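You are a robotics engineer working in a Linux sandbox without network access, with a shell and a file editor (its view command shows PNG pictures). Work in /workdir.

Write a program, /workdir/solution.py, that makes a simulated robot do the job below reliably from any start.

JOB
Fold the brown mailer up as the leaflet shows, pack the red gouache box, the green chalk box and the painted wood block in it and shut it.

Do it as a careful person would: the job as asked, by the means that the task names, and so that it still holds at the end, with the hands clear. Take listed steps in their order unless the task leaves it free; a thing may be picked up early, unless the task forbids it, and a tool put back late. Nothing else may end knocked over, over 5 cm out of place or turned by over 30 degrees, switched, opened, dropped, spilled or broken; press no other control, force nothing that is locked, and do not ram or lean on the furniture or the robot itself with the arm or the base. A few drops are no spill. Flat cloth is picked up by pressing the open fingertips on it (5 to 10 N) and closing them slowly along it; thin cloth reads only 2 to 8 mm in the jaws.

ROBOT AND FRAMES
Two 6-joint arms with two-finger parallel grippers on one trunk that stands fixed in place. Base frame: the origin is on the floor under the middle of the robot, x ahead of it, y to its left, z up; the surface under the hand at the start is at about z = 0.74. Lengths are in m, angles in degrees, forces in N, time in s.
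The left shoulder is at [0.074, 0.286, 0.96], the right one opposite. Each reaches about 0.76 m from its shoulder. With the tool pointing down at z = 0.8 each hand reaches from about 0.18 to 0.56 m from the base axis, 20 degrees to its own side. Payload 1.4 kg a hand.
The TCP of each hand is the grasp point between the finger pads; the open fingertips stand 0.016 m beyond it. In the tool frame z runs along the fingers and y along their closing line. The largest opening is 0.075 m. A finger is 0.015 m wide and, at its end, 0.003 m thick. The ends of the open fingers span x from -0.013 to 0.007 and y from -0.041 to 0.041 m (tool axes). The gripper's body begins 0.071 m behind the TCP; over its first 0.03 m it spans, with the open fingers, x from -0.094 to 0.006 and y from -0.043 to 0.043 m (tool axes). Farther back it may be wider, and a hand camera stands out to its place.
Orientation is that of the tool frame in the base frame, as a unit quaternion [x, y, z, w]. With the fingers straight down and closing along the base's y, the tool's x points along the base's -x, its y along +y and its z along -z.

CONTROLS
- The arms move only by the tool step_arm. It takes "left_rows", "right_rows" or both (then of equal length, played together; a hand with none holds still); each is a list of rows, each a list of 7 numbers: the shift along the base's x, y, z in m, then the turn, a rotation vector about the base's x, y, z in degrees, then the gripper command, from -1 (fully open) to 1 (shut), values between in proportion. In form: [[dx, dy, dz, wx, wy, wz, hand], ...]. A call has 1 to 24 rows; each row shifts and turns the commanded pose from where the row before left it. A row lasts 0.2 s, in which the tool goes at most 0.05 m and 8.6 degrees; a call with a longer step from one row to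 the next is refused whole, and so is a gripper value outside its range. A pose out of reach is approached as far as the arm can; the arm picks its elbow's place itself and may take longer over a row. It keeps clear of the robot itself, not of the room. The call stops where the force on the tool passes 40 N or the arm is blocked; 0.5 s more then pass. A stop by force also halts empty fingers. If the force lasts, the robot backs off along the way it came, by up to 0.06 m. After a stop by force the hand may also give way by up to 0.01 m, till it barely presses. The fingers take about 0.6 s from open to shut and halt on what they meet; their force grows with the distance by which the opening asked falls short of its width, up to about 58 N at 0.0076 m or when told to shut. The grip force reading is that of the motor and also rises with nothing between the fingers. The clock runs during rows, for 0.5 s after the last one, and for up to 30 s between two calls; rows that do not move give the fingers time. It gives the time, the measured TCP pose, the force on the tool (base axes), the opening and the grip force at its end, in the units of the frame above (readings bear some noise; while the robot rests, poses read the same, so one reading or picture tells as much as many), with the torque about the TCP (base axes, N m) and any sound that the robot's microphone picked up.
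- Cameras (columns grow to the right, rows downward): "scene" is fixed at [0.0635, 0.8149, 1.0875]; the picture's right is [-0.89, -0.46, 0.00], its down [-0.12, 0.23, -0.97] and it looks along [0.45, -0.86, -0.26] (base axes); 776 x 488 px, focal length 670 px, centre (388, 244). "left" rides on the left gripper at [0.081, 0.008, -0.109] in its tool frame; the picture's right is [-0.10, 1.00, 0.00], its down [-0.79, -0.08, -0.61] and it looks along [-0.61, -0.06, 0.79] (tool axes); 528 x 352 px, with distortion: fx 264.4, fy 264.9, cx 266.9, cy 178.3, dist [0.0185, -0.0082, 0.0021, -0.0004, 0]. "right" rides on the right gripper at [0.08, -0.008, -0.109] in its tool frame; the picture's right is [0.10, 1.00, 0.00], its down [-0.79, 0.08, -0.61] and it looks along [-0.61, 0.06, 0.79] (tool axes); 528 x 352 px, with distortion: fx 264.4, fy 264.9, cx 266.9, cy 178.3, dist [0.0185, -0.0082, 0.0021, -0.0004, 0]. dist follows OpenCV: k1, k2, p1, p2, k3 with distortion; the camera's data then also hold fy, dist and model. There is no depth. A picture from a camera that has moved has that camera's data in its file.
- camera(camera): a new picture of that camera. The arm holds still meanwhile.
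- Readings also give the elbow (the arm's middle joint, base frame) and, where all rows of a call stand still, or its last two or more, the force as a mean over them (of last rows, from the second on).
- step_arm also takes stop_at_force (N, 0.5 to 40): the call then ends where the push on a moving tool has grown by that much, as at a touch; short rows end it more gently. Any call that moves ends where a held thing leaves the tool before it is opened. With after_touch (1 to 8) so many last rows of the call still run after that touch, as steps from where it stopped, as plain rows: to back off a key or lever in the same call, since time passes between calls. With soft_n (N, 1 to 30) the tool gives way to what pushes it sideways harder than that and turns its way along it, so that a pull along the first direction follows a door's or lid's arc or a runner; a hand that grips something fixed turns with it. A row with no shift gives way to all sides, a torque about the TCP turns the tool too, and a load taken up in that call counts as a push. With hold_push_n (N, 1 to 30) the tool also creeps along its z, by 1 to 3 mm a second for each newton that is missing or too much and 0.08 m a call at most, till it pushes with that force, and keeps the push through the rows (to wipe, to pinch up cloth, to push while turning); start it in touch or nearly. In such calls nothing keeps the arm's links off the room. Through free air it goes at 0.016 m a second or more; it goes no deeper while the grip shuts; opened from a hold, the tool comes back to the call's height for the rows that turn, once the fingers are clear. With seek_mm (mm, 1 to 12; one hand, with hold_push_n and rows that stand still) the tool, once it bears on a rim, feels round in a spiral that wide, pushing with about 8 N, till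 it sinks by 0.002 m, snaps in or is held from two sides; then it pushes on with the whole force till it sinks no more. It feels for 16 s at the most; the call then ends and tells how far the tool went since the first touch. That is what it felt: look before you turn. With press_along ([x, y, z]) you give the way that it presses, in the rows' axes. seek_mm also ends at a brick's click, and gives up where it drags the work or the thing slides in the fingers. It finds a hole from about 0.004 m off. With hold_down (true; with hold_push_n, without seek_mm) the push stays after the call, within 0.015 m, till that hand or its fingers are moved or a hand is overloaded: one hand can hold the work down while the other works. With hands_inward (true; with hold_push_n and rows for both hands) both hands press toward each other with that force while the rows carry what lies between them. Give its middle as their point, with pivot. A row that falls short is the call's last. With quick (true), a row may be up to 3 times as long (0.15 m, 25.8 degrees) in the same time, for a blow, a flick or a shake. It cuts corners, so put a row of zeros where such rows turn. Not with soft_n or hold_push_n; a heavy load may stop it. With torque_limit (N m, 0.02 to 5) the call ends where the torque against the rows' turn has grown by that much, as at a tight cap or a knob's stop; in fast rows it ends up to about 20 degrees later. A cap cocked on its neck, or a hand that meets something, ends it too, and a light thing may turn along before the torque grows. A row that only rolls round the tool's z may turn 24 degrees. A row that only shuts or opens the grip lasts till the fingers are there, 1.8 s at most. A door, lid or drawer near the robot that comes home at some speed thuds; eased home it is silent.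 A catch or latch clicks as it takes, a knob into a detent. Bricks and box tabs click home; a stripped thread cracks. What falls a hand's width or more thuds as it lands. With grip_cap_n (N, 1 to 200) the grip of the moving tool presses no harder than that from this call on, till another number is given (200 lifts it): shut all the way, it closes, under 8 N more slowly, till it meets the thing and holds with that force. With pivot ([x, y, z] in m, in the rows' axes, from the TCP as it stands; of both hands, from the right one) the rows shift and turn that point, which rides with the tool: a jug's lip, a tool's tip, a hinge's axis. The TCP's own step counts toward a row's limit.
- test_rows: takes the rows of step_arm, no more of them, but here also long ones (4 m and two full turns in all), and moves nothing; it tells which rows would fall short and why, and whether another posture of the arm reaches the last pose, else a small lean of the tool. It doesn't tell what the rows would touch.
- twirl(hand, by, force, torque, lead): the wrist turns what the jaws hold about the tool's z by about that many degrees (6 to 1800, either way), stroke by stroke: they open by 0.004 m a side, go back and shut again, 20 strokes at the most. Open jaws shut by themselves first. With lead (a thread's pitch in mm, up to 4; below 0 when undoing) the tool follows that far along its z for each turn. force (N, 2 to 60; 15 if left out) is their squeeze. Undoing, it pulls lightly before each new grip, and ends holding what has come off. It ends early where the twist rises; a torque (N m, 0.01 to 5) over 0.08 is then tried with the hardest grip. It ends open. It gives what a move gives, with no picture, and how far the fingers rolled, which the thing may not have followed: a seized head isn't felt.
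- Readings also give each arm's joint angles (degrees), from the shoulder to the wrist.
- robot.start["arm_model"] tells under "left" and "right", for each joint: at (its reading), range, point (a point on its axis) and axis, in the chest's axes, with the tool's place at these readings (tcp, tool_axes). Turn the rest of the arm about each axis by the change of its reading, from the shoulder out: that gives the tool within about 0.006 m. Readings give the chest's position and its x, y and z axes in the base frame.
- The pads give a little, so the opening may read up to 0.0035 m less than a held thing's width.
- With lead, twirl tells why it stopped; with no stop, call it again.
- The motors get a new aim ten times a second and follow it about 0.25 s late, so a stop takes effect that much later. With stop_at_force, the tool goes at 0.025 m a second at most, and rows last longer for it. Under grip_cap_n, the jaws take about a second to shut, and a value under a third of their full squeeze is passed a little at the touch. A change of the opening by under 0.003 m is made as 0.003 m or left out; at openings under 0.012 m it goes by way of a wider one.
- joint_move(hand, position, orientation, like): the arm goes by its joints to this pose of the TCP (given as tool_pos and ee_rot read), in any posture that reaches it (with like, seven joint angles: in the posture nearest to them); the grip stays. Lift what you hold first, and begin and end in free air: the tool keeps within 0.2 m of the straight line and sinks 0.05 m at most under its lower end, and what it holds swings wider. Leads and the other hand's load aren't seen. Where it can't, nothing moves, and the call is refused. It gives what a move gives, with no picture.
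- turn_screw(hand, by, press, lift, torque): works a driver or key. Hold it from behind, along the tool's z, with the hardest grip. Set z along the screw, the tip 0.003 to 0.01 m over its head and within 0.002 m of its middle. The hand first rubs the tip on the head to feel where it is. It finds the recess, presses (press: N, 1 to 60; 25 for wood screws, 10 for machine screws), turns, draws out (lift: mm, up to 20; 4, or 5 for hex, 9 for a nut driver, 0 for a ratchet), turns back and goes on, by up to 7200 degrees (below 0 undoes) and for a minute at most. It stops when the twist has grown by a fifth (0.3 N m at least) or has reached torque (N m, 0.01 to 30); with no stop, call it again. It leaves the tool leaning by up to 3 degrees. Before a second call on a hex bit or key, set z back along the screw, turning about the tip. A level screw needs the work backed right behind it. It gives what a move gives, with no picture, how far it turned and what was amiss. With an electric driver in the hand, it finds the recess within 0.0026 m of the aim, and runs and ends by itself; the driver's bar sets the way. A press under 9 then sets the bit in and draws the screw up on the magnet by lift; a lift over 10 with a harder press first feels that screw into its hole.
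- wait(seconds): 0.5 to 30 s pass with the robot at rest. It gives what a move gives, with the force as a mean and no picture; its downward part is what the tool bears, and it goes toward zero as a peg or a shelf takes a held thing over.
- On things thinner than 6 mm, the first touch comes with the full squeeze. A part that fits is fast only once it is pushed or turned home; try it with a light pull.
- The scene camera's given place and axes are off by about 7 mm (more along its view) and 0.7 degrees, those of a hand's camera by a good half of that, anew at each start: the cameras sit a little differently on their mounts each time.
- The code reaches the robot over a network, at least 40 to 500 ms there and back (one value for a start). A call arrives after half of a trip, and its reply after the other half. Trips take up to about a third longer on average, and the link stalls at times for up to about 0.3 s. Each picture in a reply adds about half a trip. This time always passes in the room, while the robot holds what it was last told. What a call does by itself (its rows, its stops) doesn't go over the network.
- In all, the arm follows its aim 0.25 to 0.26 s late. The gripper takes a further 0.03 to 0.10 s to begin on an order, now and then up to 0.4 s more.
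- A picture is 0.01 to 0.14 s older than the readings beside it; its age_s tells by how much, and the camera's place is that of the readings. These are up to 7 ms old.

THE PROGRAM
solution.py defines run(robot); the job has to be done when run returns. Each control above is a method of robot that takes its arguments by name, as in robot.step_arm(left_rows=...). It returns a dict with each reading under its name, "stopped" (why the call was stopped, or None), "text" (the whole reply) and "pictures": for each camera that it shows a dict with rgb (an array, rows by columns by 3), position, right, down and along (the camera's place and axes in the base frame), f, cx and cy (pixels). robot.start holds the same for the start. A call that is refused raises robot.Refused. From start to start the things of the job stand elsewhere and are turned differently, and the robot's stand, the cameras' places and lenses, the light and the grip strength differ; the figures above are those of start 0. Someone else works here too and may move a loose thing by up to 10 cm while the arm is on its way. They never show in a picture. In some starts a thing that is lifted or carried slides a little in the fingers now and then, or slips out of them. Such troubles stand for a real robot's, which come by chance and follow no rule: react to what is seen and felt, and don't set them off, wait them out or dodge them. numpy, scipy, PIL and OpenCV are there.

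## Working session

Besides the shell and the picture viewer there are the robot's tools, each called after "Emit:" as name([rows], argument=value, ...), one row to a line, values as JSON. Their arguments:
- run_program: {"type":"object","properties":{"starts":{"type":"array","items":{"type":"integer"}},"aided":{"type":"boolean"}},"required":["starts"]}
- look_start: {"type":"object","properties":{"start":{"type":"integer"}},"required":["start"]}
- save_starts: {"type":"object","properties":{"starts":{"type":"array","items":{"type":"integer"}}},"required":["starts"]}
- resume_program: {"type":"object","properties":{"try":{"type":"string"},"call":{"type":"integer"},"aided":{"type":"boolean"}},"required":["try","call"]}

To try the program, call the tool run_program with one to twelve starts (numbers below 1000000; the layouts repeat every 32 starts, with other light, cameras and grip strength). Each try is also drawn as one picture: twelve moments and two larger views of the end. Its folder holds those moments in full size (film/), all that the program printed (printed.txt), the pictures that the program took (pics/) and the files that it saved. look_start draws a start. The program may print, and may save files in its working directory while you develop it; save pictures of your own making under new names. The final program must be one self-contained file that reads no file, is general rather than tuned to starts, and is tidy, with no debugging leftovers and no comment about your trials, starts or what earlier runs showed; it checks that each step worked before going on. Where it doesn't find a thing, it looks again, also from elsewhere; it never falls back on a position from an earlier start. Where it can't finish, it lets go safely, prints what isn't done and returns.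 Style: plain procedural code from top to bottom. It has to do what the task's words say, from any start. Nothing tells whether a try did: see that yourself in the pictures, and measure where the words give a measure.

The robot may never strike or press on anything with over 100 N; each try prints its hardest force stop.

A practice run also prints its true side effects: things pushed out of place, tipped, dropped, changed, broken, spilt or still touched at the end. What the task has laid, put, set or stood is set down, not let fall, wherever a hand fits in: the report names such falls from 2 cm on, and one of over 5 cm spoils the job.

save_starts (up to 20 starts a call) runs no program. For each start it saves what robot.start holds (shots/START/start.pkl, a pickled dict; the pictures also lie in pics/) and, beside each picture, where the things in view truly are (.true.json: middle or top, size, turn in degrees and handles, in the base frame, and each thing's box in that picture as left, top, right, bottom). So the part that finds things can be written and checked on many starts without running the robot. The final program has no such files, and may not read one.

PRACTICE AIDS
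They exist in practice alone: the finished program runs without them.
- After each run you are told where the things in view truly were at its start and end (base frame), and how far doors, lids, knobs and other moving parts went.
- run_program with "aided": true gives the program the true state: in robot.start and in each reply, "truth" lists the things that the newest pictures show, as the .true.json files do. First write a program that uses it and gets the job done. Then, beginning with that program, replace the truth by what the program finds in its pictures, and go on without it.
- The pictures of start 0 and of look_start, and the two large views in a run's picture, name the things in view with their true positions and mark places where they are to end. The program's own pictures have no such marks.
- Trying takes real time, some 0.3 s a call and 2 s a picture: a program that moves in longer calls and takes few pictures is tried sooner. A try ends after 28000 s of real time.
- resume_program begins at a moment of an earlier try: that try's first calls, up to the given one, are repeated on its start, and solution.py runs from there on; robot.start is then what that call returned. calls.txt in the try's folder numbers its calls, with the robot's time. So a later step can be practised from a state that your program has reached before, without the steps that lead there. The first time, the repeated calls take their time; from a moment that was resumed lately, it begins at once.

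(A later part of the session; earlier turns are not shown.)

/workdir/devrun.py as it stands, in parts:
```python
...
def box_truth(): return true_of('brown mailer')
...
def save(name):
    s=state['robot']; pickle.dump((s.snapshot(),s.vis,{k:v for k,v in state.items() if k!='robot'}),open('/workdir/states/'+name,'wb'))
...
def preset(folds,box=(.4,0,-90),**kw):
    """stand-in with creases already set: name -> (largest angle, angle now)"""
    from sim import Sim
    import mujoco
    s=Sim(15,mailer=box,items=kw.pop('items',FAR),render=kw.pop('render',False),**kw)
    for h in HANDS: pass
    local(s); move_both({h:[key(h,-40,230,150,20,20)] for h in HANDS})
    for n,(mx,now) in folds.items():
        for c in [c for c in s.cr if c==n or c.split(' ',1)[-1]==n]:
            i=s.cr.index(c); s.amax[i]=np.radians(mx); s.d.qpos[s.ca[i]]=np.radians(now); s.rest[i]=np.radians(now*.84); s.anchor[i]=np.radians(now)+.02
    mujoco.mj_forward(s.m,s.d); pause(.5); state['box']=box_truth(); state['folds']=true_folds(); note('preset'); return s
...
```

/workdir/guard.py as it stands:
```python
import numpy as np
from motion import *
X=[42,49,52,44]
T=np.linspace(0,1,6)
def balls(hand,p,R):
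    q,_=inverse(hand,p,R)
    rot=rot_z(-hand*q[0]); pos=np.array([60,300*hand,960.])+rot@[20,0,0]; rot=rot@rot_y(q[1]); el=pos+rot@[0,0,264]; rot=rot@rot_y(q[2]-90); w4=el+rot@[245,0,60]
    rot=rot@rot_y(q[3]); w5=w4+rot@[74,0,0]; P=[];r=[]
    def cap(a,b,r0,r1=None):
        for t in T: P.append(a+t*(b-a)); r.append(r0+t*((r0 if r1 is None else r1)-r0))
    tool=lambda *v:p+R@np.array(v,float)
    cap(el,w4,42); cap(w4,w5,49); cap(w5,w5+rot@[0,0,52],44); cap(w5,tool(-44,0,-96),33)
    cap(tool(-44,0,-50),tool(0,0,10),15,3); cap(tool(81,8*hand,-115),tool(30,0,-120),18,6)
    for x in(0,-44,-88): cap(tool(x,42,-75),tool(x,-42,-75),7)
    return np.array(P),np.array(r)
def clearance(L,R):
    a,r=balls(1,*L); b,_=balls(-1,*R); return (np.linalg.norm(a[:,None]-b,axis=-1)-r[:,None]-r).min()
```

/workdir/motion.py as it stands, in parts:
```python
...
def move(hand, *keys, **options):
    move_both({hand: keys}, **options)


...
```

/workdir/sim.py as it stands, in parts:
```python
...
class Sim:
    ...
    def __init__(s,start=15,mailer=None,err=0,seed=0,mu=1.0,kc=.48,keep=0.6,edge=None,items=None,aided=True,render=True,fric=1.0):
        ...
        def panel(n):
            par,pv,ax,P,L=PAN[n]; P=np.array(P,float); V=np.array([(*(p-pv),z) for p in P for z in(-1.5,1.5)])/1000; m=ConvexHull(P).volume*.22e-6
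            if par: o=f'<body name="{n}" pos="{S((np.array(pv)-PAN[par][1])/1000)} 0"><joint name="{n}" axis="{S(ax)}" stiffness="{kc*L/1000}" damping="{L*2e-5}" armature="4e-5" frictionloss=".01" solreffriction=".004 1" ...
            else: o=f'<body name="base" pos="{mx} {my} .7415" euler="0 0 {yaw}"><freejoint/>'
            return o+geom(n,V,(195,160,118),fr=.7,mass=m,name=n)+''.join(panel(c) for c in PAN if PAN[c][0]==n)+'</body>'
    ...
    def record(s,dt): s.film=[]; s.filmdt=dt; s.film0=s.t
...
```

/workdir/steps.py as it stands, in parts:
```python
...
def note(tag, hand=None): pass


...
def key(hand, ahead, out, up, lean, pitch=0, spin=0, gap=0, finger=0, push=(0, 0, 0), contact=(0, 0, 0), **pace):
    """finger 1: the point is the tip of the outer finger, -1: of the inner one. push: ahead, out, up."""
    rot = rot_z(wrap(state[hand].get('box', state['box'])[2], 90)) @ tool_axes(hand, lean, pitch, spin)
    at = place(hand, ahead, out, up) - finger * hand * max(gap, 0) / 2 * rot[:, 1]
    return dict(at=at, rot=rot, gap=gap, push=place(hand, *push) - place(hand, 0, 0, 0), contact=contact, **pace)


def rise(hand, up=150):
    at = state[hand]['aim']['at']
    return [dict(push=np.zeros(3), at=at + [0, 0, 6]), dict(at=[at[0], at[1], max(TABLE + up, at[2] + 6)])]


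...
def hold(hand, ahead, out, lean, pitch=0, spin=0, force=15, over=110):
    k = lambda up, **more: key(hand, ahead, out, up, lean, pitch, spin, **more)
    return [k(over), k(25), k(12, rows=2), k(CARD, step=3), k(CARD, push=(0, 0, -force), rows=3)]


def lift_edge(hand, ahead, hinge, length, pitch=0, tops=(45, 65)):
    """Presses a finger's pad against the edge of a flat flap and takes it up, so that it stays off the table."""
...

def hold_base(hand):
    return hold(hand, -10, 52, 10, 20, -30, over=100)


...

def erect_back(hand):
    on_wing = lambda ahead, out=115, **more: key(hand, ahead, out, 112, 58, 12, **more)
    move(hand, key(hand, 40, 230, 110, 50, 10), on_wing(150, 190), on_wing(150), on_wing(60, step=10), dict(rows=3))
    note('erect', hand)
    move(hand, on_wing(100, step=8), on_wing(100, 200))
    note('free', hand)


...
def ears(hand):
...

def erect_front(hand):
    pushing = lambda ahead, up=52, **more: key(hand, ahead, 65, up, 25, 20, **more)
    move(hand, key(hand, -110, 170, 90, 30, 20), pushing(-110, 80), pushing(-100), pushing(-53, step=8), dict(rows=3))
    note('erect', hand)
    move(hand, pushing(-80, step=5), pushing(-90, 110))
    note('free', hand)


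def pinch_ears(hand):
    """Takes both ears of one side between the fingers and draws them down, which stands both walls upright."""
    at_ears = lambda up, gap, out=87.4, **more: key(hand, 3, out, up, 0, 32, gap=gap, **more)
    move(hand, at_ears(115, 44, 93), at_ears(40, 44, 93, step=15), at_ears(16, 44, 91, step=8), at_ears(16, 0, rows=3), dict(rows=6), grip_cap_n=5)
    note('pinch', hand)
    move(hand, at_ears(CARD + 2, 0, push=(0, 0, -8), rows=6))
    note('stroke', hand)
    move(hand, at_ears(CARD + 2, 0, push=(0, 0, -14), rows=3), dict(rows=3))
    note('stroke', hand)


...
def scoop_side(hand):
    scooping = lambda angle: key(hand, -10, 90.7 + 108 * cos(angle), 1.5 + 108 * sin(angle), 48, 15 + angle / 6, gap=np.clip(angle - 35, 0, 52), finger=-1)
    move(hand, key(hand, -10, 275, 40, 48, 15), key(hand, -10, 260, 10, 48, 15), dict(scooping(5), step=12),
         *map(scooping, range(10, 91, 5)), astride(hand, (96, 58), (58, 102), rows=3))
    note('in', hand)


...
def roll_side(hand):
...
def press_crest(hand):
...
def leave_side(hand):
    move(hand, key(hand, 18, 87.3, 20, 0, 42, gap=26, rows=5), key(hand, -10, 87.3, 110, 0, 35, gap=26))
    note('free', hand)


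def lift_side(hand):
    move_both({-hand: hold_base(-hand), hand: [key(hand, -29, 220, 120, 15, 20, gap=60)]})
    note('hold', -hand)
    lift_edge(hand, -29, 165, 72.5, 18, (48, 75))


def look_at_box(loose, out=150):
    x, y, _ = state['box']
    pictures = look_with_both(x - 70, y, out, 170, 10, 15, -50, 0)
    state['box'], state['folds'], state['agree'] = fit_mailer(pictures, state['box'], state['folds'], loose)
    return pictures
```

```bash
cd /workdir && python3 - <<'E'
s=open('/workdir/steps.py').read()
a=s.index("def lift_side"); b=s.index("def look_at_box")
s=s[:a]+'''def lift_side(hand):
    move(hand, key(hand, -29, 220, 120, 15, 20, gap=60))
    lift_edge(hand, -29, 165, 72.5, 18, (48, 75))


'''+s[b:]
open('/workdir/steps.py','w').write(s)
E
cat > t3.py <<'E'
from devrun import *
s=preset({'front wall':(143,85),'back wall':(142,72),'tuck flap':(70,8)}); s.record(.5); t0=s.t
try:
    ears(1); ears(-1); state["box"]=box_truth(); save('ears')
    pinch_ears(-1); lift_side(1); scoop_side(1); roll_side(1); press_crest(1); leave_side(1)
    move(-1,dict(gap=40,push=np.zeros(3),rows=4),*rise(-1,110)); move(1,*hold_base(1)); note('hold',1)
    lift_side(-1); scoop_side(-1); roll_side(-1); press_crest(-1); leave_side(-1); move(1,*rise(1,110)); save('box')
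except Trouble as e: print(e)
E
python3 t3.py | cut -c1-250 | sed 's/[lr]f-*1|base [0-9]* *//g; s/rf-*1|rO [0-9]* *//g'
```

```text
  3   3 preset F=85 B=72 T=9  {}
  4   8 hold   r e(-3,-3,2) w1 F(-5,2,30) g0  {}
  6  12 sweep  l e(0,2,-1) w0 F(1,2,-2) g0 B=81 lbe=53 box(1,0,0)  {lf-1|lbe 1 lf1|lbe 1}
  7  14 sweep  l e(1,2,-2) w1 F(0,1,0) g0 B=72 lbe=96  {lf1|lbe 1 lf-1|lbe 1}
  8  16 sweep  l e(0,0,0) w0 F(0,1,0) g0 B=58 lbe=136 box(2,0,0)  {lf1|lbe 1 lf-1|lbe 1}
 10  22 free   l e(2,3,2) w1 F(0,0,0) g0 lbe=82 box(5,0,-2)  {lf1|lbe 1 lf-1|lbe 1}
 12  30 sweep  l e(1,3,-1) w1 F(0,1,0) g64 lfe=121 box(7,1,-2)  {lf1|lfe 3 rf1|F 2}
 13  34 over   l e(5,0,0) w1 F(0,0,1) g10 lfe=175  {lf1|lfe 3 lf-1|F 1}
 14  36 free   l e(4,1,3) w1 F(0,0,0) g54 F=80 lfe=104  {lf1|lfe 1 lf-1|F 1}
 16  44 erect  l e(1,1,-5) w2 F(0,0,0) g0 B=66 Lid=2 lW=3 box(15,-3,-6)  {lf-1|lW 6}
 17  46 free   l e(1,5,0) w1 F(0,0,0) g0  {}
 19  52 hold   l e(-2,-4,2) w1 F(-5,2,30) g0 F=75  {lf-1|F 4 }
 21  57 sweep  r e(-1,2,-1) w1 F(0,1,1) g0 B=83 rbe=66 box(19,-2,-5)  {lf-1|F 1 rbody|rW 6 rf1|rbe 1 rf-1|rbe 2}
 22  59 sweep  r e(-1,1,-1) w0 F(-1,1,1) g0 B=79 rbe=100  {lf-1|F 1 rf1|rbe 1 rf-1|rbe 1}
 23  61 sweep  r e(0,-1,1) w0 F(-1,0,1) g0 B=70 rbe=133 box(21,-2,-5)  {lf-1|F 1 rf1|rbe 1 rf-1|rbe 1}
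 25  67 free   r e(2,3,2) w1 F(0,0,0) g0 F=74 B=68 rbe=80 box(23,-2,-4)  {lf-1|F 1 rf1|rbe 1 rf-1|rbe 1}
 27  76 sweep  r e(0,3,-2) w1 F(0,1,1) g64 rfe=120 lfe=102 box(26,-2,-4)  {lf-1|F 3 rf-1|rfe 4}
 28  78 over   r e(14,3,1) w4 F(-1,1,3) g11 F=76 rfe=180 lfe=100 box(28,-1,-3)  {lf-1|F 12 rf-1|rfe 10 rf1|F 27 rf-1|F 17}
 29  81 free   r e(4,1,3) w1 F(0,0,0) g54 F=71 rfe=108 lfe=97  {lf-1|F 8 rf1|F 11 rf-1|F 6 rf-1|rfe 5 lf1|lfe 1}
 31  89 erect  r e(7,1,2) w2 F(0,0,0) g0 B=92 Lid=6 rW=11 box(26,-4,-5)  {rf1|rW 3 rf-1|rW 2 lmotor|T 1}
 32  91 free   r e(1,5,0) w1 F(0,0,0) g0 B=72 Lid=2 rW=3  {rf1|rW 1}
 35  99 pinch  r e(0,0,0) w0 F(0,0,0) g3 rfe=90 box(1,0,0) CLEAR5  {lf1|lfe 1 lmotor|rmotor 2 rf1|rfe 3 rf-1|rbe 1 rf-1|rfe 1}
 36 101 stroke r e(1,0,8) w1 F(-6,1,13) g3 F=74 CLEAR9  {rf1|rfe 5 rf-1|rfe 3 rf-1|rbe 11}
 37 103 stroke r e(1,9,1) w3 F(-2,2,19) g5 F=80 B=70 rbe=70 rfe=81 CLEAR44  {rf1|rfe 5 rf-1|rfe 6 rf-1|rbe 15 }
 40 113 top    l e(-3,-5,0) w1 F(-1,4,4) g60 lt=7 lI=46 box(2,1,0)  {rf1|rfe 4 rf-1|rfe 4 lf1|table 26 lf1|lI 9}
 43 124 top    l e(-1,-12,-7) w3 F(0,1,0) g60 lO=5 lt=9 lI=74  {lf1|lI 10 rf1|rfe 4 rf-1|rfe 5 lf-1|lI 2 lf1|table 15}
 44 126 set    l e(0,4,0) w1 F(0,0,0) g60 lO=2 lt=2 lI=39  {lf1|lI 1 rf1|rfe 3 rf-1|rfe 4 }
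 46 134 in     l e(-4,0,-1) w1 F(-1,1,0) g58 lbe=93 lO=91 lt=5 lI=55 box(3,2,0)  {rf1|rfe 3 rf-1|rfe 4 lf-1|lI 1 lf1|lO 2}
 47 135 100    l e(-1,-1,1) w0 F(-1,0,1) g52 lbe=98 lfe=108 lO=93 lt=10 lI=99  {lf1|lO 5 lf-1|lI 2 rf1|rfe 3 rf-1|rfe 3 }
 48 136 140    l e(-3,-2,13) w0 F(-5,4,4) g41 lbe=96 lfe=101 lt=6 lI=120 box(4,2,0)  {lf-1|lI 21 rf1|rfe 4 rf-1|rfe 3 lf1|lO 20}
 49 138 150    l e(-2,-3,22) w2 F(-15,4,21) g33 lbe=91 lfe=92 lO=91 lt=5 lI=132 box(7,2,-1)  {lf1|lO 21 lf-1|lI 17 rf1|rfe 4 rf-1|rfe 3 lf1|lt 6}
 50 140 16N    l e(4,-2,23) w3 F(-13,3,30) g25 lfe=90 lt=23 lI=135 box(10,0,-3)  {lf1|lO 12 lf1|lt 6 lf-1|lI 23 rf1|rfe 15 rf-1|rfe 3 }
 51 143 drag   l e(8,-6,8) w4 F(-9,4,31) g39 rfe=84 lt=25 lI=126 CLEAR37  {lf1|lO 14 lf1|lt 3 lf-1|lI 23 rf1|rfe 14 rf-1|rfe 3 lbody|lI 14 lbody|lt 5 }
 52 144 22     l e(7,-10,8) w3 F(7,-5,11) g37 CLEAR44  {lbody|lt 18 lbody|lI 45 lf1|lO 17 lf1|lt 5 lf-1|lI 21 rf1|rfe 4 rf-1|rfe 3 }
 53 147 shut   l e(5,-12,8) w3 F(6,-6,9) g37 box(9,1,-2)  {lbody|lt 21 lbody|lI 34 lf1|lO 17 lf-1|lI 20 rf1|rfe 4 rf-1|rfe 3 }
 54 149 free   l e(-3,25,-33) w5 F(10,3,-18) g29 rfe=92 rO=15 lI=132 box(-14,43,5) tilt18  {lbody|lt 23 lbody|lI 26 lf1|lO 29 lf-1|lI 24 rf1|rfe 27 rf-1|rfe 45 }
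 56 155 hold   l e(-1,-4,13) w2 F(0,3,16) g9 Lid=-3 T=-5 rbe=66 rfe=95 rO=8 lt=43 lI=135 box(-63,-18,-30) CLEAR10  {lf1|lO 31 lf-1|lI 31 rf1|rfe 20 rf-1|rfe 37 rf-1|rbe 1 lbody|F 1 lf-1|F 1 rf-1|T 1}
 59 164 top    r e(-5,9,-2) w4 F(5,24,0) g60 F=77 B=72 Lid=18 T=8 rW=-122 box(-57,-12,-31) tilt4  {lf1|lO 32 lf-1|lI 30 rf-1|T 2 rf-1|Lid 12 rf-1|rW 11 rf1|rW 16 rf-1|table 24 rf1|rbe 2 rf1|B 3 lmotor|T 12 rmotor|T 16}
 62 176 top    r e(-7,42,-5) w7 F(0,17,6) g60 F=81 B=81 Lid=6 T=12 rW=-126 lt=63 lI=117 lW=1 box(-62,-17,-35) tilt6  {lmotor|T 11 lf1|lO 42 lf-1|lI 46 rmotor|T 16 rf1|rW 13 rf-1|table 19 lf1|lW 3 lf-1|Lid 16 lf-1|lW 4 rf1|B 11 rwrist|T 5}
 63 178 set    r e(0,3,0) w1 F(0,0,0) g60 T=6 rW=-78 box(-60,-19,-33)  {lmotor|T 12 lf1|lO 30 lf-1|lI 40 rmotor|T 12 rf1|rW 8 rwrist|T 2}
 65 185 in     r e(25,42,-1) w9 F(-7,28,10) g57 T=3 rW=-146 lt=67 lI=113 box(-43,-13,-27) tilt3  {lf1|lO 21 lf-1|lI 32 lf1|lW 3 rf1|rW 20 lmotor|T 3 lf-1|Lid 11 lf-1|lW 2}
 66 187 100    r e(46,73,38) w17 F(-5,24,24) g50 Lid=10 T=-7 rW=-140 lt=65 lI=115 box(-19,8,-21)  {lmotor|T 3 lf1|lO 25 lf-1|Lid 15 lf-1|lI 29 rf1|rW 44}
 67 188 140    r e(43,74,45) w18 F(-6,28,24) g40 Lid=13 T=-15 rW=-134 box(-15,12,-20) CLEAR35  {lmotor|T 3 lf1|lO 27 lf-1|Lid 8 lf-1|lI 35 rf1|rW 25 rbody|rW 28}
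 68 190 150    r e(32,69,29) w16 F(-1,20,14) g26 T=-18 rW=-105 box(-15,15,-21) CLEAR31  {lf1|lO 24 lf-1|Lid 14 lf-1|lI 29 rbody|rW 32 lmotor|T 3 lf1|lW 0 rf1|rW 2}
 69 192 16N    r e(19,61,5) w13 F(0,19,20) g20 B=79 Lid=16 T=-29 rbe=68 rW=-107 lt=62 lI=118 box(-16,18,-22) CLEAR30  {lf1|lO 19 lf-1|Lid 13 lf-1|lI 33 rbody|rW 23 lmotor|T 3 rmotor|T 2 lf1|lW 3 rbody|rbe 19}
 70 194 drag   r e(12,62,-4) w14 F(-2,22,22) g35 T=-26 rbe=101 rW=-105 box(-16,19,-22) CLEAR17  {lf1|lO 20 lf-1|Lid 14 lf-1|lI 19 rmotor|T 9 rbody|rW 21 rbody|rbe 32 rf1|rbe 30 lf1|lW 0 rf1|table 15}
 71 196 22     r e(13,50,-5) w12 F(0,11,15) g22 rbe=90 lt=60 lI=121 box(-16,21,-22) CLEAR24  {rf1|table 28 lf1|lO 20 lf-1|Lid 14 lf-1|lI 19 rmotor|T 1 rbody|rW 33 rf1|rbe 9 lf1|lW 1 rbody|rbe 1 lmotor|T 1}
 72 198 shut   r e(15,39,-6) w9 F(2,11,12) g0 rbe=91 box(-15,23,-21) tilt1 CLEAR40  {rf1|table 25 lf1|lO 21 lf-1|Lid 13 lf-1|lI 31 rmotor|T 2 rbody|rW 31 rbody|rbe 1 lmotor|T 1 lf1|lW 3}
 73 201 free   r e(-29,54,-26) w13 F(-3,10,-2) g26 Lid=14 T=-17 rbe=80 rW=-88 box(-25,13,-24) tilt1 CLEAR39  {rf1|table 21 lmotor|T 3 lf1|lO 21 lf-1|Lid 16 lf-1|lI 38 rbody|rW 20 rbody|rbe 1 rmotor|T 2 rbody|T 13}
```

```bash
cd /workdir && python3 - <<'E'
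s=open('/workdir/sim.py').read()
s=s.replace("volume*.22e-6","volume*.6e-6").replace("""if par: o=f'<body name="{n}" pos""","""if par: o=f'<body name="{n}" gravcomp=".6" pos""")
open('/workdir/sim.py','w').write(s)
s=open('/workdir/steps.py').read()
s=s.replace("""    erect_back(hand)
    move(-hand, *rise(-hand, 110))
""","""    erect_back(hand)
    move(-hand, *rise(-hand, 110), aside(-hand))
""")
s=s.replace("def hold_base(hand):","""def aside(hand):
    return key(hand, -30, 200, 130, 20, 20)


def hold_base(hand):""")
open('/workdir/steps.py','w').write(s)
E
sed -i 's/\*rise(-1,110)); move(1,\*hold/*rise(-1,110),aside(-1)); move(1,*hold/' t3.py
python3 t3.py | cut -c1-200 | sed 's/[lr]f-*1|base [0-9]* *//g; s/rf-*1|rO [0-9]* *//g' | head -48
```

```text
  3   3 preset F=85 B=71 T=9  {}
  4   8 hold   r e(-3,-3,2) w1 F(-5,2,30) g0  {}
  6  12 sweep  l e(1,2,0) w0 F(0,1,0) g0 B=84 lbe=51  {lf-1|lbe 1 lf1|lbe 1}
  7  14 sweep  l e(2,3,-2) w1 F(0,0,0) g0 B=81 lbe=96  {lf1|lbe 1 lf-1|lbe 1}
  8  16 sweep  l e(2,2,0) w1 F(0,0,0) g0 B=67 lbe=141  {lf1|lbe 1 lf-1|lbe 1}
 10  22 free   l e(2,3,2) w1 F(0,0,0) g0 lbe=86 box(2,0,-1)  {lf1|lbe 1 lf-1|lbe 1}
 12  30 sweep  l e(-1,3,-2) w1 F(0,0,0) g64 F=89 lfe=119  {lf1|lfe 2 rf1|F 1}
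 13  34 over   l e(4,0,0) w1 F(0,0,1) g10 lfe=171 box(3,1,-1)  {lf1|lfe 2 lf-1|F 2}
 14  36 free   l e(4,1,3) w1 F(0,0,0) g54 F=82 lfe=101  {lf1|lfe 1 lf-1|F 1}
 16  44 erect  l e(3,0,1) w1 F(0,0,0) g0 B=90 T=6 lW=14  {lf-1|lW 2 rmotor|T 1}
 17  46 free   l e(1,5,0) w1 F(0,0,0) g0 B=70 lW=4  {lf-1|lW 1 rmotor|T 0}
 19  54 hold   l e(-3,-3,2) w1 F(-4,3,31) g0 lfe=97 box(4,1,-1)  {lf1|lfe 2 }
 21  58 sweep  r e(1,2,0) w0 F(1,1,-2) g0 B=85 rbe=51  {rf1|rbe 1 rf-1|rbe 2 lmotor|T 0}
 22  60 sweep  r e(1,2,-1) w1 F(0,1,1) g0 B=86 rbe=97  {rf1|rbe 1 rf-1|rbe 1}
 23  62 sweep  r e(2,1,1) w1 F(0,0,0) g0 B=70 rbe=142  {rf1|rbe 1 rf-1|rbe 1}
 25  68 free   r e(2,3,2) w1 F(0,0,0) g0 B=66 rbe=86 box(6,1,-1)  {rf1|rbe 1 rf-1|rbe 1}
 27  77 sweep  r e(0,2,-1) w0 F(0,1,0) g64 F=85 rfe=115 box(7,1,-1)  {rf-1|rfe 2 lf-1|F 2}
 28  80 over   r e(4,0,0) w1 F(0,0,1) g10 rfe=172  {rf-1|rfe 3 rf1|F 6 lf-1|F 7}
 29  82 free   r e(4,1,3) w1 F(0,0,0) g54 F=81 rfe=103  {rf1|F 1 rf-1|rfe 1}
 31  90 erect  r e(2,0,2) w1 F(0,0,0) g0 B=91 Lid=2 rW=10 box(8,0,-1)  {rf1|rW 1 lmotor|T 1}
 32  92 free   r e(1,5,0) w1 F(0,0,0) g0 B=71 rW=3  {lmotor|T 0 rf1|rW 1}
 35 102 pinch  r e(0,0,-1) w0 F(0,0,0) g3 rbe=90 rfe=90 lfe=96 box(1,0,0)  {lf1|lfe 1 rf1|rfe 1 rf-1|rbe 2 rf1|rbe 2 rf-1|rfe 1}
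 36 104 stroke r e(1,0,1) w0 F(-1,1,11) g3 F=90 B=72  {rf1|rfe 5 rf1|rbe 4 rf-1|rfe 2 rf-1|rbe 2 }
 37 105 stroke r e(0,0,1) w0 F(-2,1,19) g3  {rf1|rfe 3 rf1|rbe 3 rf-1|rfe 1 rf-1|rbe 1 }
 40 114 top    l e(-1,-6,0) w1 F(0,4,4) g60 lt=7 lI=45  {rf1|rfe 4 rf1|rbe 3 rf-1|rfe 1 rf-1|rbe 1 lf1|table 16 lf1|lI 9}
 43 126 top    l e(-1,-12,-7) w3 F(0,1,0) g60 lO=4 lt=9 lI=72  {lf1|lI 16 rf1|rfe 4 rf1|rbe 2 rf-1|rfe 2 rf-1|rbe 1 lf-1|lI 2 lf1|table 20}
 44 128 set    l e(0,3,0) w1 F(0,0,0) g60 lO=1 lt=2 lI=39  {lf1|lI 1 rf1|rfe 4 rf1|rbe 2 rf-1|rfe 1 rf-1|rbe 1 }
 46 135 in     l e(-4,-1,-1) w1 F(-1,1,1) g58 F=88 lbe=89 lO=89 lt=5 lI=58  {rf1|rfe 4 rf1|rbe 2 rf-1|rfe 1 rf-1|rbe 1 lf-1|lI 1 lf1|lO 2}
 47 137 100    l e(-1,-1,1) w0 F(-1,0,1) g52 lt=10 lI=102  {rf1|rfe 3 rf1|rbe 2 rf-1|rfe 1 rf-1|rbe 1 lf1|lO 6 lf-1|lI 2}
 48 138 140    l e(-2,-3,9) w0 F(-2,2,1) g41 lI=123  {lf-1|lI 11 rf1|rfe 3 rf1|rbe 2 rf-1|rfe 1 rf-1|rbe 1 lf1|lO 9}
 49 140 150    l e(-3,-7,18) w1 F(-14,4,18) g38 lI=127 box(2,0,-1)  {lf1|lO 26 lf-1|lI 20 rf1|rfe 6 rf-1|rfe 3 rf-1|rbe 1 rf1|rbe 2 lf1|lt 6}
 50 142 16N    l e(3,-10,30) w4 F(-17,6,38) g38 lI=130 box(7,0,-3)  {lf1|lO 17 lf1|lt 6 lf-1|lI 24 rf1|rfe 6 rf1|rbe 5 rf-1|rfe 4 rf-1|rbe 3 }
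 51 144 drag   l e(7,-10,28) w5 F(-13,8,35) g43 rbe=91 box(9,-1,-4) CLEAR35  {lf1|lO 17 lf1|lt 2 lf-1|lI 24 rf1|rfe 5 rf-1|rfe 4 rf-1|rbe 2 rf1|rbe 3}
 52 146 22     l e(8,-17,24) w5 F(-7,-1,25) g43 CLEAR42  {lf1|lO 18 lf1|lt 1 lf-1|lI 22 rf1|rfe 1 rf1|rbe 7 rf-1|rfe 1 rf-1|rbe 4 }
 53 148 shut   l e(9,-20,24) w5 F(-4,-3,18) g45 box(10,-2,-4)  {lf1|lO 22 lf-1|lI 21 rf1|rbe 10 rf-1|rbe 5}
 54 151 free   l e(0,-12,-11) w3 F(4,-5,-8) g38 F=84 rbe=86 rfe=94 rO=22 lfe=93 lI=127 box(-10,19,9) tilt22  {lf1|lO 24 lf-1|lI 24 rf1|rbe 8 rf-1|rbe 6 rf1|rfe 4 rf-1|rfe 12}
 56 158 hold   l e(17,-8,35) w4 F(-6,5,32) g37 rfe=91 rO=6 lfe=91 lt=14 box(-33,-18,-26) CLEAR31  {lf1|lO 27 lf-1|lI 31 rf1|rfe 1 rf-1|rfe 6 lf1|lt 6}
 59 167 top    r e(4,9,0) w4 F(6,15,-2) g60 Lid=29 T=-15 rW=-121 lI=130 lW=1 box(-36,-19,-32) tilt3  {lf1|lO 24 lf1|lt 9 lf-1|lI 29 rf1|rW 21 lmotor|T 12 lf1|lW 2 lf-1|Lid 11 rf1|B 10 rmotor|T 10}
 62 178 top    r e(-7,31,-1) w6 F(4,20,2) g60 T=-18 box(-38,-18,-35) tilt7  {lmotor|T 19 lf1|lO 19 lf-1|Lid 5 lf-1|lI 29 rmotor|T 19 rf1|rW 14 rf-1|table 24 rf1|B 9 lf1|lW 1 lf1|lt 5}
 63 180 set    r e(0,3,0) w1 F(0,0,0) g60 Lid=14 T=-13 rW=-76 lI=127  {lmotor|T 18 lf1|lO 19 lf1|lt 7 lf-1|lI 27 rmotor|T 19 rf1|rW 5}
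 65 188 in     r e(29,48,-5) w12 F(-6,22,12) g58 Lid=29 T=-15 rW=-144 lbe=91 lfe=94 lO=91 box(-15,0,-26)  {lf1|lO 15 lf-1|lI 27 rf1|rW 28 lmotor|T 1 lf1|lt 5}
 66 190 100    r e(36,60,34) w14 F(-11,26,18) g50 Lid=34 T=-28 rW=-140 lW=-5 box(-4,9,-22)  {lmotor|T 2 lf1|lO 20 lf1|lt 10 lf-1|lI 22 rf1|rW 36 lf1|lW 3 lf-1|Lid 1}
 67 191 140    r e(39,65,53) w18 F(-12,26,30) g38 rW=-135 lW=-6 box(0,12,-22) tilt1 CLEAR37  {lmotor|T 1 lf1|lW 4 lf1|lO 20 lf1|lt 10 lf-1|lI 21 rf1|rW 32 lf-1|Lid 4}
 68 192 150    r e(43,57,63) w18 F(-15,28,23) g26 Lid=36 rW=-95 lfe=96 lI=126 box(3,12,-20) tilt2 CLEAR33  {lmotor|T 2 lf1|lW 5 lf1|lO 20 lf1|lt 10 lf-1|Lid 7 lf-1|lI 21 rf1|rW 20 rbody|rW 23 rbody|Li
 69 194 16N    r e(67,45,76) w24 F(-17,24,40) g20 Lid=41 T=-20 box(12,15,-17) tilt6 CLEAR32  {lmotor|T 1 lf1|lW 4 lf1|lO 20 lf1|lt 12 lf-1|lI 20 rbody|Lid 39 rbody|rW 21}
 70 197 drag   r e(69,44,76) w27 F(-15,27,40) g34 Lid=44 rW=-83 box(16,20,-17) tilt7 CLEAR19  {lmotor|T 1 lf1|lW 5 lf1|lO 20 lf1|lt 12 lf-1|lI 20 rbody|Lid 31 rbody|rW 25 rf1|rW 22}
 71 199 22     r e(64,24,66) w23 F(-9,28,21) g22 Lid=47 T=-28 lt=12 lW=-26 box(17,23,-17) tilt8 CLEAR26  {lmotor|T 1 lf1|lW 12 lf1|lO 20 lf1|lt 13 lf-1|lI 11 rbody|rW 27 rf1|rW 17 rbody|Lid 46}
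 72 201 shut   r e(2,11,-3) w3 F(0,2,18) g0 Lid=15 T=-17 rfe=88 rO=0 lI=124 lW=-11 box(12,18,-21) CLEAR43  {lmotor|T 1 lf1|lW 9 lf1|lO 21 lf1|lt 13 lf-1|lI 23 rbody|Lid 25 rbody|rW 23 lf-1|Lid 7 rbody
```

```bash
cd /workdir && python3 - <<'E'
s=open('/workdir/steps.py').read()
s=s.replace("""    erect_back(hand)
    move(-hand, *rise(-hand, 110), aside(-hand))
""","""    if hand < 0:
        erect_front(hand)
    erect_back(hand)
    move(-hand, *rise(-hand, 110), aside(-hand))
""")
s=s.replace("return hold(hand, -10, 52, 10, 20, -30, over=100)","return hold(hand, -2, 52, 10, 27, -25, over=100)")
open('/workdir/steps.py','w').write(s)
s=open('/workdir/sim.py').read()
s=s.replace('gravcomp=".6"','gravcomp=".8"')
open('/workdir/sim.py','w').write(s)
E
cat > t3.py <<'E'
from devrun import *
s=preset({'front wall':(143,85),'back wall':(142,72),'tuck flap':(70,8)}); s.record(.5); t0=s.t
try:
    ears(1); state["box"]=box_truth(); ears(-1); state["box"]=box_truth(); save('ears')
    pinch_ears(-1); erect_back(1); lift_side(1); scoop_side(1); roll_side(1); press_crest(1); leave_side(1)
    move(-1,dict(gap=40,push=np.zeros(3),rows=4),*rise(-1,110),aside(-1)); move(1,*hold_base(1)); note('hold',1)
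    lift_side(-1); scoop_side(-1); roll_side(-1); press_crest(-1); leave_side(-1); move(1,*rise(1,110)); save('box')
except Trouble as e: print(e)
E
python3 t3.py | cut -c1-170 | sed 's/[lr]f-*1|base [0-9]* *//g; s/rf-*1|rO [0-9]* *//g; s/rf-*1|r[fb]e [0-9]* *//g' | tail -n +15
```

```text
 23  62 sweep  r e(2,2,0) w1 F(0,1,0) g0 B=69 rbe=144  {lf1|lfe 1 }
 25  68 free   r e(2,3,2) w1 F(0,0,0) g0 B=67 rbe=88 box(1,0,0)  {}
 27  76 sweep  r e(-1,3,-2) w1 F(0,1,0) g64 F=89 rfe=117  {lf1|lfe 1 lf-1|F 2}
 28  79 over   r e(3,0,-1) w1 F(0,0,1) g10 rfe=169  {rf1|F 8}
 29  82 free   r e(4,1,3) w1 F(0,0,0) g54 F=83 rfe=101  {rf1|F 1 lf1|lfe 0}
 31  88 erect  r e(-16,0,2) w4 F(-5,3,7) g0 F=91 box(3,0,1)  {lf1|lfe 1 rcamera|platform 56 rf-1|F 9 lf-1|F 9}
 32  91 free   r e(3,-2,5) w1 F(0,0,0) g0 F=88  {lf-1|F 7 rf-1|F 9}
 34  97 erect  r e(3,0,1) w1 F(0,0,0) g0 B=90 Lid=4 rW=10  {rf1|rW 1 lf1|Lid 1}
 35 100 free   r e(1,5,0) w1 F(0,0,0) g0 B=74 Lid=2 rW=3  {lf1|Lid 1 rf1|rW 1}
 38 109 pinch  r e(0,0,-1) w0 F(0,0,0) g3 rbe=90 rfe=90 box(1,0,0)  {lf1|lfe 1 }
 39 111 stroke r e(0,0,1) w0 F(-2,1,13) g3 F=92 B=76  {}
 40 113 stroke r e(0,0,1) w0 F(-2,2,19) g3  {}
 41 118 erect  l e(7,1,1) w2 F(1,0,1) g0 Lid=13 lW=24  {lf-1|lW 2}
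 42 120 free   l e(1,5,0) w1 F(0,0,0) g0 Lid=3 lW=10  {lf-1|lW 2 }
 45 131 top    l e(-2,-6,0) w1 F(0,4,4) g60 lt=7 lI=45  {lf1|table 13 lf1|lI 8}
 48 142 top    l e(-1,-12,-7) w3 F(0,1,0) g60 F=90 lO=4 lt=9 lI=72  {lf1|lI 16 lf-1|lI 2 lf1|table 18}
 49 144 set    l e(0,3,0) w1 F(0,0,0) g60 lO=2 lt=2 lI=39  {lf1|lI 1 }
 51 152 in     l e(-3,-1,-1) w1 F(-1,1,1) g58 lbe=90 lO=89 lt=5 lI=57  {lf-1|lI 1 lf1|lO 2}
 52 153 100    l e(-1,-1,1) w0 F(-1,1,2) g52 lt=11 lI=101  {lf1|lO 8 lf-1|lI 2 }
 53 154 140    l e(-1,-2,5) w0 F(-4,1,6) g40 lI=125  {lf1|lO 5 lf-1|lI 4 }
 54 156 150    l e(-3,-6,15) w1 F(-11,1,14) g36 lI=130 box(2,0,0)  {lf1|lO 26 lf-1|lI 19 lf1|lt 5}
 55 158 16N    l e(3,-8,26) w3 F(-15,6,35) g34 lt=14 lI=132 box(5,0,-2)  {lf1|lO 18 lf1|lt 5 lf-1|lI 23 }
 56 161 drag   l e(7,-8,20) w4 F(-9,7,29) g39 lt=17 lI=130 box(8,-1,-3) CLEAR35  {lf1|lO 14 lf-1|lI 23 }
 57 162 22     l e(8,-14,16) w4 F(-2,-2,17) g38 rbe=92 CLEAR42  {lf1|lO 19 lf-1|lI 20 }
 58 165 shut   l e(8,-16,16) w4 F(-2,-3,16) g38  {lf1|lO 18 lf-1|lI 20 }
 59 167 free   l e(-2,-6,-13) w2 F(3,-4,-8) g34 F=86 rbe=88 rfe=92 rO=24 lfe=91 box(-14,22,9) tilt24  {lf1|lO 30 lf-1|lI 26 }
 61 174 hold   l e(6,-10,26) w4 F(-3,8,35) g33 Lid=1 rfe=90 rO=8 lt=20 lI=132 box(-38,-22,-26) CLEAR31  {lf1|lO 28 lf-1|lI 24 lf-1|F 0}
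 64 183 top    r e(20,15,6) w6 F(5,12,-1) g59 Lid=28 T=-18 rW=-118 lW=2 box(-42,-24,-29) tilt2  {lf1|lO 18 lf-1|lI 28 rf1|rW 27 lmotor|T 2 lf1|lW 2 lf-1|Lid 19 rf1|B 19}
 67 194 top    r e(-2,38,-3) w7 F(4,21,3) g60 Lid=23 T=-2 rW=-115 lI=129 box(-41,-24,-28) tilt5  {lmotor|T 14 lf1|lW 0 lf1|lO 20 lf-1|Lid 7 lf-1|lI 36 rf1|rW 14 rmotor|T 
 68 196 set    r e(0,3,0) w1 F(0,0,0) g60 Lid=12 T=-6 rW=-72 tilt1  {lmotor|T 14 lf1|lO 19 lf-1|lI 48 rmotor|T 15 rf1|rW 7}
 70 204 in     r e(36,55,-3) w14 F(-6,21,8) g58 Lid=-2 rW=-65 box(-18,-10,-16)  {lf1|lO 17 lf-1|lI 54 lbody|lI 19 rf1|rW 27 lbody|lt 2}
 71 206 100    r e(42,61,37) w17 F(-6,16,9) g51 Lid=-8 rW=-76 box(-11,-6,-12)  {lbody|lI 33 lf1|lO 19 lf-1|lI 37 rf1|rW 33 lbody|lt 4}
 72 207 140    r e(38,54,46) w18 F(-6,14,7) g39 rW=-84 CLEAR41  {lbody|lt 1 lbody|lI 26 lf1|lO 16 lf-1|lI 45 rf1|rW 21}
 73 208 150    r e(32,43,43) w15 F(-8,10,20) g25 CLEAR34  {lbody|lI 21 lf1|lO 11 lf-1|lI 43 rf1|rW 20 rf1|B 4}
 74 210 16N    r e(37,37,56) w17 F(-19,10,39) g19 Lid=-12 rW=-102 CLEAR32  {lbody|lI 32 lf1|lO 20 lf-1|lI 36 rf1|B 14 rf1|rW 24 lf1|lt 1}
 75 213 drag   r e(38,47,58) w22 F(-21,15,42) g34 Lid=-14 rW=-116 lI=128 box(-12,-4,-12) CLEAR16  {lbody|lI 35 lf1|lO 22 lf1|lt 3 lf-1|lI 31 rf1|B 18 rf1|rW 30}
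 76 215 22     r e(40,34,56) w19 F(-18,9,38) g21 Lid=-12 CLEAR24  {lbody|lI 44 lf1|lO 22 lf1|lt 3 lf-1|lI 32 rf1|B 25 rf1|rW 25}
 77 217 shut   r e(42,20,55) w16 F(-15,7,35) g0 Lid=-10 rfe=98 rW=-113 tilt1 CLEAR41  {lbody|lI 44 lf1|lO 15 lf1|lt 1 lf-1|lI 33 rf1|B 24 rf1|rW 19 rcamera|rfe 7}
 78 219 free   r e(3,-6,8) w2 F(0,0,0) g26 Lid=-2 rW=-72 box(-19,-1,-17) CLEAR41  {lbody|lI 29 lf1|lO 23 lf1|lt 6 lf-1|lI 41 rf1|B 29 rf1|rW 35 }
```

```bash
cd /workdir && python3 - <<'E'
s=open('/workdir/steps.py').read()
s=s.replace("key(hand, ahead, 65, up, 25, 20, **more)","key(hand, ahead, 75, up, 35, 10, -70, **more)")
s=s.replace("key(hand, -110, 170, 90, 30, 20), pushing(-110, 80), pushing(-100), pushing(-53, step=8)","key(hand, -110, 170, 70, 35, 10, -70), pushing(-110), pushing(-58, step=8)")
s=s.replace("move(hand, pushing(-80, step=5), pushing(-90, 110))","move(hand, pushing(-85, step=5), key(hand, -90, 170, 90, 35, 10, -50))")
s=s.replace("key(hand, 3, out, up, 0, 32, gap=gap, **more)","key(hand, 6, out, up, 0, 31, gap=gap, **more)")
open('/workdir/steps.py','w').write(s)
s=open('/workdir/devrun.py').read()
s=s.replace("s.rest[i]=np.radians(now*.84)","s.rest[i]=max(np.radians(now*.84),.57*np.radians(mx)-.15)")
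open('/workdir/devrun.py','w').write(s)
E
sed -i 's/pinch_ears(-1); erect_back(1);/pinch_ears(-1);/' t3.py
python3 t3.py | cut -c1-170 | sed 's/[lr]f-*1|base [0-9]* *//g; s/rf-*1|rO [0-9]* *//g; s/rf-*1|r[fb]e [0-9]* *//g' | tail -n +20
```

```text
 30  86 erect  r e(-25,2,-4) w6 F(-4,0,4) g0 F=45 rfe=-5 rO=0 lfe=112 box(22,-24,2)  {lf-1|lfe 0 rf-1|F 7}
 31  88 free   r e(2,1,1) w1 F(0,0,0) g0 rfe=-7  {rf-1|F 5 lf-1|lfe 0}
 33  95 erect  r e(8,3,1) w2 F(1,1,1) g0 B=92 rfe=-9 rO=-2 rW=30 lfe=115 box(18,-29,-2) tilt1  {lf-1|lfe 0 rf1|rW 3 lmotor|T 1}
 34  98 free   r e(1,5,0) w1 F(0,0,0) g0 B=88 rW=28 tilt1  {lf-1|lfe 0 rf1|rW 2}
 37 107 pinch  r e(0,1,0) w0 F(0,0,0) g0 B=71 Lid=26 T=24 rfe=-25 rO=-7 lfe=101 lO=4 box(-16,92,-4) tilt3  {lf-1|lfe 0 rf1|rW 7}
 38 109 stroke r e(-3,3,1) w1 F(-2,1,13) g0 rO=-10 rt=2 rI=5 tilt3  {rf1|rI 8 rf-1|rI 6}
 39 111 stroke r e(-3,3,1) w1 F(-5,1,27) g0 tilt3  {rf1|rI 16 rf-1|rI 11}
 42 120 top    l e(29,-1,9) w11 F(8,17,4) g60 F=91 B=66 Lid=25 T=40 rfe=-22 rO=10 rW=64 lbe=85 lfe=127 lO=-12 lt=3 lI=2 box(-6,87,-6) tilt15  {rf1|rI 17 rf-1|rI 19 lf1|lt
 45 131 top    l e(34,13,13) w9 F(6,18,8) g60 F=82 B=60 Lid=28 rfe=-25 rI=7 rW=74 lfe=102 lO=-18 box(-10,82,-3) tilt20  {lmotor|T 23 lf1|lO 13 rmotor|T 16 rbody|rW 4 rf1|
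 46 133 set    l e(0,4,0) w1 F(0,0,0) g60 F=63 B=64 T=39 rfe=-27 rO=-6 rI=3 rW=41 lfe=97 lO=-3 box(-22,86,1)  {lmotor|T 24 lf1|lO 1 lf-1|Lid 7 rmotor|T 17 rbo
 48 141 in     l e(-1,-1,0) w0 F(0,0,0) g58 box(-19,88,0)  {rf1|rI 15 rf-1|rI 12 lf-1|lW 1}
 49 142 100    l e(-1,-2,0) w0 F(0,0,0) g52  {rf1|rI 15 rf-1|rI 12 lf-1|T 1}
 50 144 140    l e(-1,-1,-1) w0 F(0,0,0) g40 box(-18,88,0)  {rf1|rI 14 rf-1|rI 12}
 51 145 150    l e(-1,-1,-1) w0 F(0,0,0) g26  {rf1|rI 14 rf-1|rI 13}
 52 148 16N    l e(-8,6,-5) w2 F(-7,2,22) g20 F=77 rfe=-25 rO=0 rt=-1 rI=1 lO=0 box(-17,90,0)  {rf1|rI 14 rf-1|rI 13 }
 53 150 drag   l e(-8,16,-1) w5 F(-9,8,26) g35 CLEAR37  {rf1|rI 14 rf-1|rI 12}
 54 152 22     l e(-7,4,-3) w2 F(-7,1,23) g22 box(-15,90,0)  {rf1|rI 13 rf-1|rI 12}
 55 154 shut   l e(-7,-5,-3) w2 F(-4,-1,18) g0  {rf1|rI 14 rf-1|rI 13 }
 56 156 free   l e(3,-2,5) w1 F(0,0,0) g26 F=65 Lid=25 T=37 rfe=-26 rO=-5 rt=1 tilt1  {rf1|rI 13 rf-1|rI 12}
 58 163 hold   l e(-1,0,3) w0 F(-3,2,25) g0 F=77 rfe=-25 rO=0 box(-14,93,-1) CLEAR35  {rf1|rI 27 rf-1|rI 16 lbody|T 0 }
 61 172 top    r e(5,-32,-5) w7 F(0,0,0) g60  {rf-1|table 28}
 64 183 top    r e(-2,-15,-8) w4 F(0,0,0) g60 box(-13,92,-1)  {rf-1|table 19}
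 65 185 set    r e(0,3,0) w1 F(0,0,0) g60  {}
 67 193 in     r e(-1,-1,0) w0 F(0,0,0) g58  {}
 68 195 100    r e(-1,-2,0) w0 F(0,0,0) g52  {}
 69 196 140    r e(2,-1,2) w0 F(0,0,0) g40 B=61 rW=43 CLEAR40  {rf1|rW 1}
 70 197 150    r e(0,0,-1) w0 F(0,0,0) g26 rW=41 CLEAR40  {rf1|rW 0}
 71 200 16N    r e(-11,9,-5) w3 F(-7,2,21) g20 rt=-1 box(-12,91,0) CLEAR35  {rf1|rI 22}
 72 202 drag   r e(-10,18,-1) w6 F(-11,8,28) g35 CLEAR19  {rf1|rI 40}
 73 204 22     r e(-8,6,-3) w2 F(-7,1,23) g22 box(-11,92,0) CLEAR26  {rf1|rI 30}
 74 206 shut   r e(-7,-3,-3) w2 F(-2,-1,15) g0 CLEAR42  {rf1|rI 23 rf-1|rI 8}
 75 208 free   r e(3,-2,6) w1 F(0,0,0) g26 CLEAR40  {rf1|rI 9 rf-1|rI 9}
```

```bash
cd /workdir && python3 - <<'E'
s=open('/workdir/steps.py').read()
s=s.replace("""    if hand < 0:
        erect_front(hand)
""","")
a=s.index("def erect_front"); b=s.index("def pinch_ears")
s=s[:a]+s[b:]
open('/workdir/steps.py','w').write(s)
E
python3 t3.py | cut -c1-170 | sed 's/[lr]f-*1|base [0-9]* *//g; s/rf-*1|rO [0-9]* *//g; s/rf-*1|r[fb]e [0-9]* *//g' | tail -n +11
```

```text
 17  46 free   l e(1,5,0) w1 F(0,0,0) g0 B=88 lW=3 box(4,2,-1)  {lf-1|lW 1 rmotor|T 1}
 19  53 hold   l e(-9,-6,3) w1 F(-7,3,32) g0 F=74 T=26 lfe=146 box(-6,-43,-9)  {rbody|T 1 rf-1|T 1 lf-1|lW 3 lf-1|T 2 lf-1|lfe 31 lf1|lbe 23 }
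 21  58 sweep  r e(17,10,6) w4 F(2,5,2) g0 Lid=7 T=14 rbe=6 rW=33  {lf-1|lfe 3 lf1|lbe 13 rf1|B 4 rf-1|B 2 rbody|rW 4 lmotor|T 1 }
 22  60 sweep  r e(40,42,8) w11 F(0,15,5) g0 B=90 Lid=4 T=22 rbe=44 rW=40 box(-7,-44,-10)  {lmotor|T 1 lf1|lbe 16 lf-1|lfe 1 rbody|rW 4 rf1|B 11 }
 23  62 sweep  r e(54,51,14) w15 F(4,14,4) g0 F=71 B=92 Lid=2 rbe=60 rW=51 lbe=99 lfe=144 lO=2 box(9,-35,0) tilt2  {lf1|lbe 18 lf-1|lfe 3 rbody|rW 2 rf1|B 1 rf
 25  68 free   r e(5,3,2) w1 F(0,0,0) g0 F=70 rbe=44 rW=28 lbe=92 box(-8,-35,-12)  {lmotor|T 0 lf1|lbe 30 lf-1|lfe 4 rbody|rW 2 rf-1|B 2 rf1|B 6}
 27  76 sweep  r e(-79,65,-10) w28 F(-11,24,35) g63 F=21 B=86 rbe=34 rfe=-41 lbe=90 lfe=119 lO=8 box(-1,-32,-9) tilt8  {lf1|lbe 16 lf-1|lfe 2 lmotor|T 0 rf-1|rb
 28  79 over   r e(-51,81,-15) w25 F(-7,25,30) g10 F=8 rfe=-57 rO=-13 lfe=122 lO=12 box(-2,-31,-10) tilt12  {lf-1|lfe 1 }
 29  82 free   r e(6,1,4) w1 F(0,0,0) g54 F=37 rfe=-35 rO=-9 lfe=116 lO=6 box(22,-23,3) tilt5  {lf-1|lfe 1 }
 31  90 erect  r e(5,2,1) w2 F(0,1,1) g0 F=40 B=92 rfe=-26 rW=34 box(18,-27,-1) tilt4  {lf-1|lfe 0 rf1|rW 2 lmotor|T 0}
 32  92 free   r e(1,5,0) w1 F(0,0,0) g0 B=88 rW=28 lfe=117 tilt4  {lf-1|lfe 0 rf1|rW 2}
 35 101 pinch  r e(1,2,0) w1 F(0,0,0) g0 B=71 Lid=10 rfe=-31 lfe=101 lO=4 box(-15,88,-1) tilt4  {lf-1|lfe 0 rf1|rW 5}
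 36 103 stroke r e(-2,4,1) w1 F(-3,1,16) g0 F=41 rfe=-28 rO=-14 rt=3 rI=6 tilt4  {rf1|rI 9 rf-1|rI 7}
 37 105 stroke r e(-2,3,1) w1 F(-5,1,28) g0 tilt4  {rf1|rI 17 rf-1|rI 12}
 40 114 top    l e(4,-34,-5) w7 F(0,0,0) g60 rfe=-30 lbe=88 box(-11,88,-2) tilt4  {rf1|rI 18 rf-1|rI 13 lf1|lI 8 lf1|lt 17 lf-1|lbe 0 lf1|lO 13 lf-1|lfe 1}
 43 125 top    l e(-2,-16,-9) w4 F(0,0,0) g60 box(-6,88,-2) tilt4  {rf1|rI 16 rf-1|rI 13 lf-1|lfe 1 lf1|lI 8 lf1|lt 9 lf1|lO 12}
 44 127 set    l e(0,4,0) w1 F(0,0,0) g60 box(-5,89,-3) tilt4  {rf1|rI 15 rf-1|rI 13}
 46 135 in     l e(-1,-1,0) w0 F(0,0,0) g58 box(0,90,-4) tilt4  {rf1|rI 14 rf-1|rI 13}
 47 137 100    l e(-1,-2,0) w0 F(0,0,0) g52 tilt4  {rf1|rI 14 rf-1|rI 13}
 48 138 140    l e(-1,-1,-1) w0 F(0,0,0) g40 box(1,90,-4) tilt4  {rf1|rI 13 rf-1|rI 13}
 49 139 150    l e(-1,-1,-1) w0 F(0,0,0) g26 tilt4  {rf1|rI 13 rf-1|rI 12}
 50 142 16N    l e(-7,5,-5) w2 F(-6,2,20) g20 F=75 rfe=-21 rO=0 rt=-1 rI=1 box(3,92,-4)  {rf1|rI 9 rf-1|rI 9 }
 51 144 drag   l e(-7,15,-1) w5 F(-9,8,24) g35 CLEAR37  {rf1|rI 8 rf-1|rI 8}
 52 146 22     l e(-6,3,-3) w2 F(-6,1,22) g22  {rf1|rI 9 rf-1|rI 8}
 53 148 shut   l e(-6,-5,-3) w1 F(-3,-1,18) g0 box(4,92,-4)  {rf1|rI 8 rf-1|rI 8 }
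 54 150 free   l e(3,-3,6) w1 F(0,0,0) g26 F=62 rfe=-27 rO=-6 rt=1 rI=3 tilt2  {rf1|rI 7 rf-1|rI 7}
 56 157 hold   l e(0,-1,3) w0 F(-1,1,18) g0 F=79 rO=0 rI=1 box(7,90,-4) CLEAR34  {rf1|rI 13 rf-1|rI 13 rf1|rt 15 rf1|rW 1 }
 59 166 top    r e(5,-32,-5) w7 F(0,0,0) g60  {rf-1|table 14}
 62 177 top    r e(-2,-16,-8) w4 F(0,0,0) g60 rfe=-29  {rf-1|table 24}
 63 179 set    r e(0,3,0) w1 F(0,0,0) g60  {}
 65 187 in     r e(-1,-1,0) w0 F(0,0,0) g58 box(8,89,-4)  {}
 66 189 100    r e(-1,-2,0) w0 F(0,0,0) g52  {}
 67 190 140    r e(-1,-1,-1) w0 F(0,0,0) g40 CLEAR40  {}
 68 191 150    r e(-1,-1,-1) w0 F(0,0,0) g26 CLEAR40  {}
 69 194 16N    r e(-11,9,-5) w3 F(-6,2,20) g20 rt=-1 CLEAR35  {rf1|rI 20}
 70 196 drag   r e(-10,18,-1) w5 F(-9,8,24) g35 box(9,90,-4) CLEAR19  {rf1|rI 42}
 71 198 22     r e(-8,6,-3) w2 F(-7,1,23) g22 CLEAR26  {rf1|rI 28}
 72 200 shut   r e(-7,-3,-3) w2 F(-2,-1,13) g0 CLEAR42  {rf1|rI 23 rf-1|rI 16}
 73 202 free   r e(3,-3,6) w1 F(0,0,0) g26 CLEAR41  {rf1|rI 9 rf-1|rI 10}
```

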